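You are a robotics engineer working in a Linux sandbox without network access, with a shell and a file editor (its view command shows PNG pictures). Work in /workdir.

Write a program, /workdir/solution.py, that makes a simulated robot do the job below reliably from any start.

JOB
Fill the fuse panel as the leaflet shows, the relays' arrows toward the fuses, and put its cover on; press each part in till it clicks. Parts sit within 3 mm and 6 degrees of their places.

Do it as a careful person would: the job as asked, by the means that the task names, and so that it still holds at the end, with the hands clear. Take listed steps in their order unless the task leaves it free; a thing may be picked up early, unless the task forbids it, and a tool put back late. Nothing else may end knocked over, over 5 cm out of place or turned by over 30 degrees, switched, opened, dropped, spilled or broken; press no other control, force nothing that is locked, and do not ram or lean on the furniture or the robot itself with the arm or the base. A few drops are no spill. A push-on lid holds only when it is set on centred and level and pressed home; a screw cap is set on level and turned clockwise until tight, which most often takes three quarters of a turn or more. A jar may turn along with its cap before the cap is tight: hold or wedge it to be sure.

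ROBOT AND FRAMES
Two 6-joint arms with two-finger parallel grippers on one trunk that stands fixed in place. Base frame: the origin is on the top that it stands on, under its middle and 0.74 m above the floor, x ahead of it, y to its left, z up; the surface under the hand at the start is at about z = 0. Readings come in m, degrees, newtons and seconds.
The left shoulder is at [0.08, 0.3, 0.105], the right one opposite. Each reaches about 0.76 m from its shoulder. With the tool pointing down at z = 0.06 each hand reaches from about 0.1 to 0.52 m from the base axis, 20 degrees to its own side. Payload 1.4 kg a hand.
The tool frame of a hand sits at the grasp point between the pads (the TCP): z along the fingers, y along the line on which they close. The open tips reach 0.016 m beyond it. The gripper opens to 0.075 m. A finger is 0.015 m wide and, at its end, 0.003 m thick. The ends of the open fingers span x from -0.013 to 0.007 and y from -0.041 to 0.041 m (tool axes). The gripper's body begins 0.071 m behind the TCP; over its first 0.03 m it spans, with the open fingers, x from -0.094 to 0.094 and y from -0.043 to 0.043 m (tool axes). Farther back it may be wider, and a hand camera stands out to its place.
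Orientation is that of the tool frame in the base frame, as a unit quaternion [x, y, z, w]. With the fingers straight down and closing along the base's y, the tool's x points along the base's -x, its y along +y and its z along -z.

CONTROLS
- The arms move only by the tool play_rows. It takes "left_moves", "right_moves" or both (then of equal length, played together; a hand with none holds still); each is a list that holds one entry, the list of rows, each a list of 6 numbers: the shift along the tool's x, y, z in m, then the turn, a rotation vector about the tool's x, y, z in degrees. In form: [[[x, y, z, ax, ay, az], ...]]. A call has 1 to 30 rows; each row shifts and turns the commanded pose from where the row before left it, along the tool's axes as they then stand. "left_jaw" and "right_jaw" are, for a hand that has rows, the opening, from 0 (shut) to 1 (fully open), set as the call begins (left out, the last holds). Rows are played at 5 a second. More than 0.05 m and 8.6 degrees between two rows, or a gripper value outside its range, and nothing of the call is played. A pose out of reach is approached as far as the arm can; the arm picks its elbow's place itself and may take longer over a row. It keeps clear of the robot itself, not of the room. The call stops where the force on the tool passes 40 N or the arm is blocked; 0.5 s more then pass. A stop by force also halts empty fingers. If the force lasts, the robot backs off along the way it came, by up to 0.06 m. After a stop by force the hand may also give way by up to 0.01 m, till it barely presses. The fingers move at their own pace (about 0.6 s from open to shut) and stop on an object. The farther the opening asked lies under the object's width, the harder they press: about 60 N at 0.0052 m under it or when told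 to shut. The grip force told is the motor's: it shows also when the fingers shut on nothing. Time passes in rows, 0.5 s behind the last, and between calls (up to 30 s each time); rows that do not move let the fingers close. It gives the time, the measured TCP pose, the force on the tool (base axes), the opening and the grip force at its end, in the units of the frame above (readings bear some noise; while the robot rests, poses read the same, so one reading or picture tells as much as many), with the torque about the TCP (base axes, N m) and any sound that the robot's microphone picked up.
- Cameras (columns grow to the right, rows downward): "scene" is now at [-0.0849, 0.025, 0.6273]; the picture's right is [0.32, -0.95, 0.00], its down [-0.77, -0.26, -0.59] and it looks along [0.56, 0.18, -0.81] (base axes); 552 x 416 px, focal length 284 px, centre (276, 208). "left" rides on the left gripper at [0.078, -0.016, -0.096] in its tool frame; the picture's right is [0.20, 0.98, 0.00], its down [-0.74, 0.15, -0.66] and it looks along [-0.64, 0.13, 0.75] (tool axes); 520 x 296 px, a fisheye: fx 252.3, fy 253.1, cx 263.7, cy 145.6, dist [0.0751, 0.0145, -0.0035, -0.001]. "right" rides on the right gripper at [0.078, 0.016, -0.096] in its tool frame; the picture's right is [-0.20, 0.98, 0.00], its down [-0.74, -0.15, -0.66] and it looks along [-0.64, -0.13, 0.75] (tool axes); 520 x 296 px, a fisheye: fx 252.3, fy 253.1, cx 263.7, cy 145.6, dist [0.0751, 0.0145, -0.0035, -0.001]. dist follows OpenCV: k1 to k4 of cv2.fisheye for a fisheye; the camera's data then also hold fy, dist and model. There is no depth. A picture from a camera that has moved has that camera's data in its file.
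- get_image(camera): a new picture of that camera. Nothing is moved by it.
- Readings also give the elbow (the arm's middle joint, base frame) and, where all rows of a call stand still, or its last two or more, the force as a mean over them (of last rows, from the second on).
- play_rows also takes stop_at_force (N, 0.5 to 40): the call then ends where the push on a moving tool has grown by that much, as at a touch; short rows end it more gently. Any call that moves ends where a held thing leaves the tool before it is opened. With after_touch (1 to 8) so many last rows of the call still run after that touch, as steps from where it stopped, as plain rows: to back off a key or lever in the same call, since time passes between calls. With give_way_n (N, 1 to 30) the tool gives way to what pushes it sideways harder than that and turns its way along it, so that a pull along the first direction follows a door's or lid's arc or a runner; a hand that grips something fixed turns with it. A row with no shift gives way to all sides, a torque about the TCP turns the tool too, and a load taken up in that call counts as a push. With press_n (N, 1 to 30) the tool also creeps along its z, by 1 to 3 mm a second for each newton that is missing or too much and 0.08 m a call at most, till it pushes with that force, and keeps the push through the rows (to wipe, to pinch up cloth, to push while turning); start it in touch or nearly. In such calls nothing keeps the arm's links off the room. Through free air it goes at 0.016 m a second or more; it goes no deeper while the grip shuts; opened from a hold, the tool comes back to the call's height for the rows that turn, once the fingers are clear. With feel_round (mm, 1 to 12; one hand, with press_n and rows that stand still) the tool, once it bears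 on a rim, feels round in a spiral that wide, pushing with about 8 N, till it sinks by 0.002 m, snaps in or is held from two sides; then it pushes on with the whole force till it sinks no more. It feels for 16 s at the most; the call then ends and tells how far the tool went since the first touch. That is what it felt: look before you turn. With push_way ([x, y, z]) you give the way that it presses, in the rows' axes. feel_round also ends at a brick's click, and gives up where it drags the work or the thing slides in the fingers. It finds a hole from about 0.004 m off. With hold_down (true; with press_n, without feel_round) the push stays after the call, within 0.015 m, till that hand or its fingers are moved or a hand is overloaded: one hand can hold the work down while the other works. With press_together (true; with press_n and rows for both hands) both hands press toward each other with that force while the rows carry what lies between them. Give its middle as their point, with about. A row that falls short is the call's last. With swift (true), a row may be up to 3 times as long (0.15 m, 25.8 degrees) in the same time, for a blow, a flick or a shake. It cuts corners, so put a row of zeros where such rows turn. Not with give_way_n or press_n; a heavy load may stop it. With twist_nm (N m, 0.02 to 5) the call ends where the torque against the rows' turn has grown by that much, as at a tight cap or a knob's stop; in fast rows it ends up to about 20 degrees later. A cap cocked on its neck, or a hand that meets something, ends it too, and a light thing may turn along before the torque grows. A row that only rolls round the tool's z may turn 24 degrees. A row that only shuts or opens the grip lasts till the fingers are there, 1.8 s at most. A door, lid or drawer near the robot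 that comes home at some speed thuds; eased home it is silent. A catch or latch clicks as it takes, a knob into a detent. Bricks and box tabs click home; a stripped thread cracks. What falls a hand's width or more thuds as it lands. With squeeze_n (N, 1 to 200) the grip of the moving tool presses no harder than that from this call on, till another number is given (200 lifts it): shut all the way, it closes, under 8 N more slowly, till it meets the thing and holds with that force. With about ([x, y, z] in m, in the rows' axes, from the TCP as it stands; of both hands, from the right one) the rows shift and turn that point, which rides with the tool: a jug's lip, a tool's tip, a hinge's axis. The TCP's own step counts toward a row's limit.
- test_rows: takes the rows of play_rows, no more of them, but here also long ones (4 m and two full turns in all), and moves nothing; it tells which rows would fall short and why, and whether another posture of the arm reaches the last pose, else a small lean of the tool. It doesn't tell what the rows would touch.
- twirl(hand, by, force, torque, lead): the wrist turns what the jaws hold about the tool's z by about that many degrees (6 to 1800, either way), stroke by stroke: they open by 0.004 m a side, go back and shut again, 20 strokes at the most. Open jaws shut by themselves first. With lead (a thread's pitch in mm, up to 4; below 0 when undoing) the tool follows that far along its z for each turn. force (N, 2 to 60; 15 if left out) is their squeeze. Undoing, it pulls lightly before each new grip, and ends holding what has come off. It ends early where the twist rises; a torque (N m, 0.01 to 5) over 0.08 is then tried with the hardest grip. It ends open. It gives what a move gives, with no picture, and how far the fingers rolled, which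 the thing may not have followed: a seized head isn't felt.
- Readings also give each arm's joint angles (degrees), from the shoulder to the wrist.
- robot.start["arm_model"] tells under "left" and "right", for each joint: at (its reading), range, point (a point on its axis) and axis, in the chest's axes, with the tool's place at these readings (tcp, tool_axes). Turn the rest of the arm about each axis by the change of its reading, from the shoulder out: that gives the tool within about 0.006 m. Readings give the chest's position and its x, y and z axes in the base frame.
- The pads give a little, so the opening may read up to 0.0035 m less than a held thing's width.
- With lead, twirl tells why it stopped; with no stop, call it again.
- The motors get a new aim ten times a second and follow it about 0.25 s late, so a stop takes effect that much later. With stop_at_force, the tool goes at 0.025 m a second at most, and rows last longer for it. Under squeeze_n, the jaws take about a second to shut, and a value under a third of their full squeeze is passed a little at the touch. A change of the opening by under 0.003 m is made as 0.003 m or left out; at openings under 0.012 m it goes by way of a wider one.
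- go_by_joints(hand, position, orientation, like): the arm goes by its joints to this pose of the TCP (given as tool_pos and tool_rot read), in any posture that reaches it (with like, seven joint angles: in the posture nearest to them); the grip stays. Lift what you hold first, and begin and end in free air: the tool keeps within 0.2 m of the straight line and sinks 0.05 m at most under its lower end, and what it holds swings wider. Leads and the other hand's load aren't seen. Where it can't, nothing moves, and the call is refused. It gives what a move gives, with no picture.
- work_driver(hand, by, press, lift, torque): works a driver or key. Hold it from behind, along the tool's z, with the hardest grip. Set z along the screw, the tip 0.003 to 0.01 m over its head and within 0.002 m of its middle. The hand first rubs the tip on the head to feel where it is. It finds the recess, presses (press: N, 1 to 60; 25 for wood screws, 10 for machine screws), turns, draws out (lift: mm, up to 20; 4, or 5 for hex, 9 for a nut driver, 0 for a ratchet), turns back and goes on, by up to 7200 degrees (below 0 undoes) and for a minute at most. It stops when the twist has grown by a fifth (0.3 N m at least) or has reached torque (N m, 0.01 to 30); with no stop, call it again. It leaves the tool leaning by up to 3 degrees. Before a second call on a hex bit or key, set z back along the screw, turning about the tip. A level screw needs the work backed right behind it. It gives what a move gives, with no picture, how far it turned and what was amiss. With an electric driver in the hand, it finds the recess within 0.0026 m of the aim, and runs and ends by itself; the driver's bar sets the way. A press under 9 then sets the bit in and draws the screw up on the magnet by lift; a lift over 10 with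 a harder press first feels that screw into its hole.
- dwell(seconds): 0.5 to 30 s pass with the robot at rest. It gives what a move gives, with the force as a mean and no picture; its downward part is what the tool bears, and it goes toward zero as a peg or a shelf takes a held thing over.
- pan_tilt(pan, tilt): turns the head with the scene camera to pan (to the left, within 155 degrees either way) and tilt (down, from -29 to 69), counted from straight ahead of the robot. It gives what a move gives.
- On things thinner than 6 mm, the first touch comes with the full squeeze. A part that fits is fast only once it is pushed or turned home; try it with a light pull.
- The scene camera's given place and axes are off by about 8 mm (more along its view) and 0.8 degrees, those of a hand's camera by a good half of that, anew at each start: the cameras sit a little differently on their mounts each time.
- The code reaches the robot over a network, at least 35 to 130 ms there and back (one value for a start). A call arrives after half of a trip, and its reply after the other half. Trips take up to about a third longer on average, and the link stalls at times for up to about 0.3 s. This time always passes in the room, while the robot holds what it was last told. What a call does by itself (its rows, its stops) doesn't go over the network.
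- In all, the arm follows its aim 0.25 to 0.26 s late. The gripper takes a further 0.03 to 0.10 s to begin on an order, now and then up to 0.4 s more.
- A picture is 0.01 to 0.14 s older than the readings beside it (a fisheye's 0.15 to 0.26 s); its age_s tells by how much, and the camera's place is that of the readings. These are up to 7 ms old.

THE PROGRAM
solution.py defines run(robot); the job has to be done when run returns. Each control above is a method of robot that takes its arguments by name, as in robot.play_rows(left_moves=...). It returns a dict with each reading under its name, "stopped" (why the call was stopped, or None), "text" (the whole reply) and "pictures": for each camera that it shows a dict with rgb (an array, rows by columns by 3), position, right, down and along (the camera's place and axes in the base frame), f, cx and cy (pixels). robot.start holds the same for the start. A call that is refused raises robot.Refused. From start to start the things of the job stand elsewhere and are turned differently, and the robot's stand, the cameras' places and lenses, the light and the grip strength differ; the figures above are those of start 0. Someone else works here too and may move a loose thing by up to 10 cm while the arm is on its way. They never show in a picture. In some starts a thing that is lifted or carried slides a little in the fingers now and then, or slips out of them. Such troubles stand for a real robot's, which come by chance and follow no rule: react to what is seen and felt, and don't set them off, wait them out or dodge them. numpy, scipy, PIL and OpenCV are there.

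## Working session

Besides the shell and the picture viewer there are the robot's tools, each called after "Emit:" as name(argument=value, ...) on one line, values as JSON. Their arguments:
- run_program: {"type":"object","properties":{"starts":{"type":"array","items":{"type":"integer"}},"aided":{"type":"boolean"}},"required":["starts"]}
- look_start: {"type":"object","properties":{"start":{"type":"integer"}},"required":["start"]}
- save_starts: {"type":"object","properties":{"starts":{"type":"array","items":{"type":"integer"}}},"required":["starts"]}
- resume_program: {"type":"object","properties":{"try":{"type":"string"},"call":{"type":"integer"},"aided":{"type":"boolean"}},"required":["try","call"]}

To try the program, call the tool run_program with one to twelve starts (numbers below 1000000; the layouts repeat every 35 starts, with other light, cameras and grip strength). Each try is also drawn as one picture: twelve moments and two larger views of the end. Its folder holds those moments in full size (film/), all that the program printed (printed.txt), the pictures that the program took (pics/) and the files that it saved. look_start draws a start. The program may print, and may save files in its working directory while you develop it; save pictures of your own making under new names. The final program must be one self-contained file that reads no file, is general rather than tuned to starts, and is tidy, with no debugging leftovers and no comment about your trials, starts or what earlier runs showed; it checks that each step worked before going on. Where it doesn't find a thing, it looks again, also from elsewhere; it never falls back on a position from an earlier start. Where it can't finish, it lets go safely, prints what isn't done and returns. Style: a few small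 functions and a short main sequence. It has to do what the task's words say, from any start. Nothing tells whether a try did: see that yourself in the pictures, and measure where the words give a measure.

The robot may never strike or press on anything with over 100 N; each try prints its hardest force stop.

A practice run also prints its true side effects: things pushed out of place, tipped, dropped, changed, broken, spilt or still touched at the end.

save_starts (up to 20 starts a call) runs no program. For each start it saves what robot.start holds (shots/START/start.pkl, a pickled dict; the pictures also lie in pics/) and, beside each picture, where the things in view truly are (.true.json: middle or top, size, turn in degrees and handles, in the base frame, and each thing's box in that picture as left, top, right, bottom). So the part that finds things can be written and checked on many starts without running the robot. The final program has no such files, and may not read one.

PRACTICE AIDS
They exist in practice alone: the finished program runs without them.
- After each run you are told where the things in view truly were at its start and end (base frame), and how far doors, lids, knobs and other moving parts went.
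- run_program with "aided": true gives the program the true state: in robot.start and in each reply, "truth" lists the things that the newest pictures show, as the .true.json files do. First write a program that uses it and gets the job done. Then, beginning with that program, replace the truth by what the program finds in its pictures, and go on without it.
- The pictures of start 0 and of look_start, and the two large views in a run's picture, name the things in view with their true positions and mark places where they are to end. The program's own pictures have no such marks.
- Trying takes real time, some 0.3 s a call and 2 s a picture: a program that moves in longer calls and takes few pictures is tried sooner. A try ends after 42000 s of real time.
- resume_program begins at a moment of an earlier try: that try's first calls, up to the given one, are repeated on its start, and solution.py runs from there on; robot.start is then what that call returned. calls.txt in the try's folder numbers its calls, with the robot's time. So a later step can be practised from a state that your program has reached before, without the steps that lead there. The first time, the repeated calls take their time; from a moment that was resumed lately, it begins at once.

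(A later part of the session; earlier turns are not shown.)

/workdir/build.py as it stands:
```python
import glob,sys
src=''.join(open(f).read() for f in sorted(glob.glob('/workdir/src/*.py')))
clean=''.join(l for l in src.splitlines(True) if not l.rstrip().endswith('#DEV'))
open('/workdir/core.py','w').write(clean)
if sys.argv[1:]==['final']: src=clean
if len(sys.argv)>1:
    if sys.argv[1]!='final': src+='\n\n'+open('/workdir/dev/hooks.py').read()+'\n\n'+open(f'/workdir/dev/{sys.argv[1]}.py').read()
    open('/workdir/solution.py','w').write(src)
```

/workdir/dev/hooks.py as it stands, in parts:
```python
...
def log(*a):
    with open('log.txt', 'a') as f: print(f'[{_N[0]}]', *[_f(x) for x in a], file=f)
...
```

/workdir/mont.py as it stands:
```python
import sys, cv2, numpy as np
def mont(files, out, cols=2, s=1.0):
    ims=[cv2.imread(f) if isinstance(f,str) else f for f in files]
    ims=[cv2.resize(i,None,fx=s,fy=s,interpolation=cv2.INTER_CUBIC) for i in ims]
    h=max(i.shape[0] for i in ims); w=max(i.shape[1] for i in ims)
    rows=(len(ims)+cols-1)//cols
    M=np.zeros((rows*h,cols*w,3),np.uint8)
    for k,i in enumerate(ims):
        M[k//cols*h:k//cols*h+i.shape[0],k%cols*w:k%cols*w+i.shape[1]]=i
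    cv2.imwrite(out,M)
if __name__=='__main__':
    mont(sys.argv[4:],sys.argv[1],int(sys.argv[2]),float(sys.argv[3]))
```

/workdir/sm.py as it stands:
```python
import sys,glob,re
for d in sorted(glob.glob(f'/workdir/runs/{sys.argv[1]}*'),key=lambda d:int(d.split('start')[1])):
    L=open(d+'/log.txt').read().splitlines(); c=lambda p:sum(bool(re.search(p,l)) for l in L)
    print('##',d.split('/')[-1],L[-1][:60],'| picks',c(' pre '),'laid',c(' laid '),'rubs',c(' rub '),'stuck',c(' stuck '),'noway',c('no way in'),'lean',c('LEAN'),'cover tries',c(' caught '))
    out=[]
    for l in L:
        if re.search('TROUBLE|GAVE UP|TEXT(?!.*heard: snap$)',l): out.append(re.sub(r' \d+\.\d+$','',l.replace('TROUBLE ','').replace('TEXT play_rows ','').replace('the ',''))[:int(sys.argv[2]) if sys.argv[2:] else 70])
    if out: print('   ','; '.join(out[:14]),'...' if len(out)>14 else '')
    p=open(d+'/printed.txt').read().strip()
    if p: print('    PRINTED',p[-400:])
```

View /workdir/v/a.png

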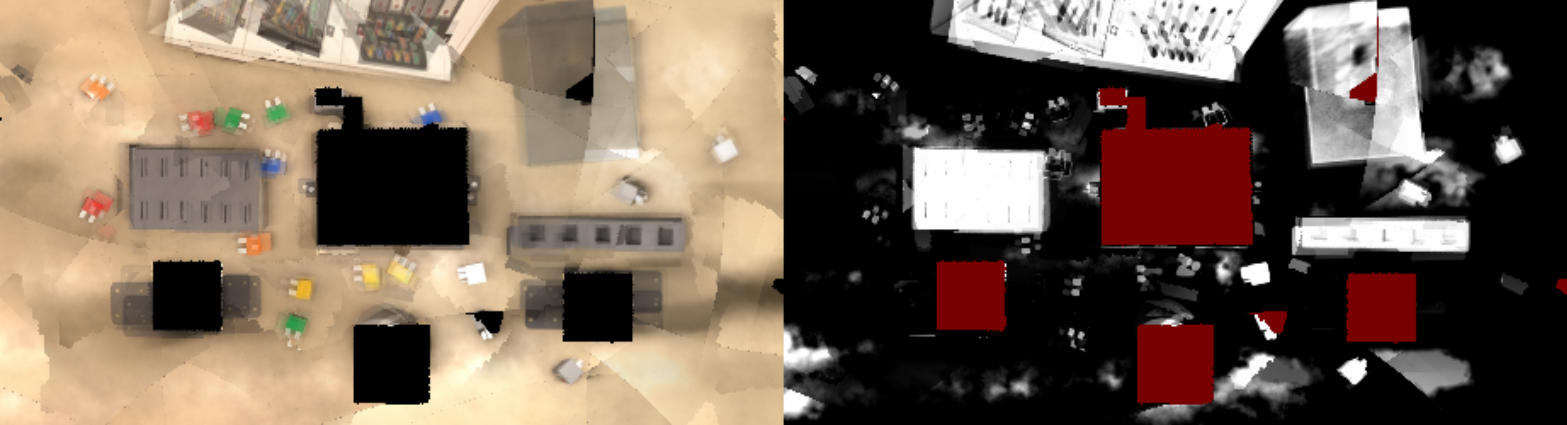

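```bash
cd /workdir && python3 build.py d1 && cat > L.sh <<'E'
L () { grep -v -e labels -e ' kept ' runs/$1_start$2/log.txt | awk -F'[][]' -v a=$3 -v b=$4 '$2>=a && $2<=b' | cut -c1-${5:-150}; }
S () { ls runs/$1_start$2/s*.jpg | awk -F'/s' -v a=$3 -v b=$4 '{n=substr($NF,1,4)+0; if(n>=a&&n<=b) print}'; }
E
df -h /workdir | tail -1; du -sh runs
```

```text
/dev/vda        252G  4.7G   77G   6% /
2.8G	runs
```

Emit:
run_program(starts=[72,90])

```text
start 72: the program ran to its end; ended at 2894 s after 1813 calls; force stops 0; side effects: none; picture: runs/045_start72/film.png
truly, at the start (base frame, m): fifty amp fuse middle [0.138, -0.041, 0.005], turned 37.0 degrees; thirty amp fuse middle [0.486, 0.147, 0.005], turned 102.0 degrees; twenty amp fuse middle [0.155, -0.257, 0.005], turned 45.0 degrees; sixty amp fuse middle [0.341, 0.263, 0.005], turned -152.0 degrees; forty amp fuse middle [0.452, -0.025, 0.005], turned -86.0 degrees; thirty amp fuse middle [0.129, 0.038, 0.005], turned 80.0 degrees; twenty amp fuse middle [0.221, 0.056, 0.005], turned 169.0 degrees; sixty amp fuse middle [0.136, -0.121, 0.005], turned 121.0 degrees; fifty amp fuse middle [0.149, 0.109, 0.005], turned -27.0 degrees; twenty amp fuse middle [0.4, -0.064, 0.005], turned -112.0 degrees; forty amp fuse middle [0.452, -0.183, 0.005], turned -159.0 degrees; thirty amp fuse middle [0.213, -0.018, 0.005], turned -33.0 degrees; grey relay middle [0.469, -0.271, 0.014], turned -33.0 degrees; white relay middle [0.052, -0.443, 0.014], turned 39.0 degrees; grey relay middle [0.194, -0.364, 0.014], turned 117.0 degrees; grey relay middle [0.368, -0.338, 0.014], turned 47.0 degrees
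truly, at the end (base frame, m): fifty amp fuse middle [0.279, -0.185, 0.039], turned 90.0 degrees; thirty amp fuse middle [0.279, -0.275, 0.039], turned 90.0 degrees; twenty amp fuse middle [0.279, -0.215, 0.039], turned 90.0 degrees; sixty amp fuse middle [0.279, -0.155, 0.039], turned 90.0 degrees; forty amp fuse middle [0.279, -0.245, 0.039], turned 90.0 degrees; thirty amp fuse middle [0.331, -0.275, 0.039], turned 90.0 degrees; twenty amp fuse middle [0.331, -0.185, 0.039], turned 90.0 degrees; sixty amp fuse middle [0.331, -0.215, 0.039], turned 90.0 degrees; fifty amp fuse middle [0.331, -0.125, 0.039], turned 90.0 degrees; twenty amp fuse middle [0.279, -0.125, 0.039], turned 90.0 degrees; forty amp fuse middle [0.331, -0.245, 0.039], turned 90.0 degrees; thirty amp fuse middle [0.331, -0.155, 0.039], turned 90.0 degrees; grey relay middle [0.383, -0.2, 0.041], turned -90.0 degrees; white relay middle [0.383, -0.158, 0.041], turned -90.0 degrees; grey relay middle [0.383, -0.242, 0.042], turned -90.0 degrees; grey relay middle [0.383, -0.116, 0.041], turned -90.0 degrees

start 90: the program ran to its end; ended at 3661 s after 2366 calls; force stops 0; side effects: none; picture: runs/045_start90/film.png
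truly, at the start (base frame, m): fifty amp fuse middle [0.488, 0.375, 0.005], turned -77.0 degrees; thirty amp fuse middle [0.303, 0.372, 0.025], turned -90.0 degrees; twenty amp fuse middle [0.36, 0.231, 0.005], turned -151.0 degrees; sixty amp fuse middle [0.195, 0.425, 0.005], turned -152.0 degrees; forty amp fuse middle [0.181, 0.365, 0.005], turned -141.0 degrees; thirty amp fuse middle [0.453, 0.306, 0.005], turned -109.0 degrees; twenty amp fuse middle [0.127, 0.203, 0.005], turned -114.0 degrees; sixty amp fuse middle [0.421, 0.369, 0.005], turned 179.0 degrees; fifty amp fuse middle [0.426, 0.201, 0.015], turned -140.0 degrees; twenty amp fuse middle [0.139, 0.111, 0.005], turned -100.0 degrees; forty amp fuse middle [0.205, 0.235, 0.005], turned 71.0 degrees; thirty amp fuse middle [0.479, 0.237, 0.005], turned -140.0 degrees; grey relay middle [0.341, -0.361, 0.014], turned -40.0 degrees; white relay middle [0.487, 0.098, 0.014], turned 105.0 degrees; grey relay middle [0.054, -0.1, 0.014], turned 158.0 degrees; grey relay middle [0.08, 0.031, 0.014], turned -167.0 degrees
truly, at the end (base frame, m): fifty amp fuse middle [0.331, 0.175, 0.039], turned 90.0 degrees; thirty amp fuse middle [0.279, 0.025, 0.039], turned 90.0 degrees; twenty amp fuse middle [0.279, 0.085, 0.039], turned 90.0 degrees; sixty amp fuse middle [0.279, 0.145, 0.039], turned 90.0 degrees; forty amp fuse middle [0.279, 0.055, 0.039], turned -90.0 degrees; thirty amp fuse middle [0.331, 0.025, 0.039], turned 90.0 degrees; twenty amp fuse middle [0.279, 0.175, 0.039], turned 90.0 degrees; sixty amp fuse middle [0.331, 0.085, 0.038], turned 90.0 degrees; fifty amp fuse middle [0.279, 0.115, 0.039], turned 90.0 degrees; twenty amp fuse middle [0.331, 0.115, 0.039], turned 90.0 degrees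; thirty amp fuse middle [0.331, 0.145, 0.039], turned 90.0 degrees; grey relay middle [0.383, 0.058, 0.041], turned -90.0 degrees; white relay middle [0.382, 0.016, 0.042], turned -90.0 degrees; grey relay middle [0.383, 0.1, 0.041], turned -90.0 degrees; grey relay middle [0.383, 0.184, 0.042], turned -91.0 degrees; white relay middle [0.383, 0.142, 0.042], turned -90.0 degrees
```

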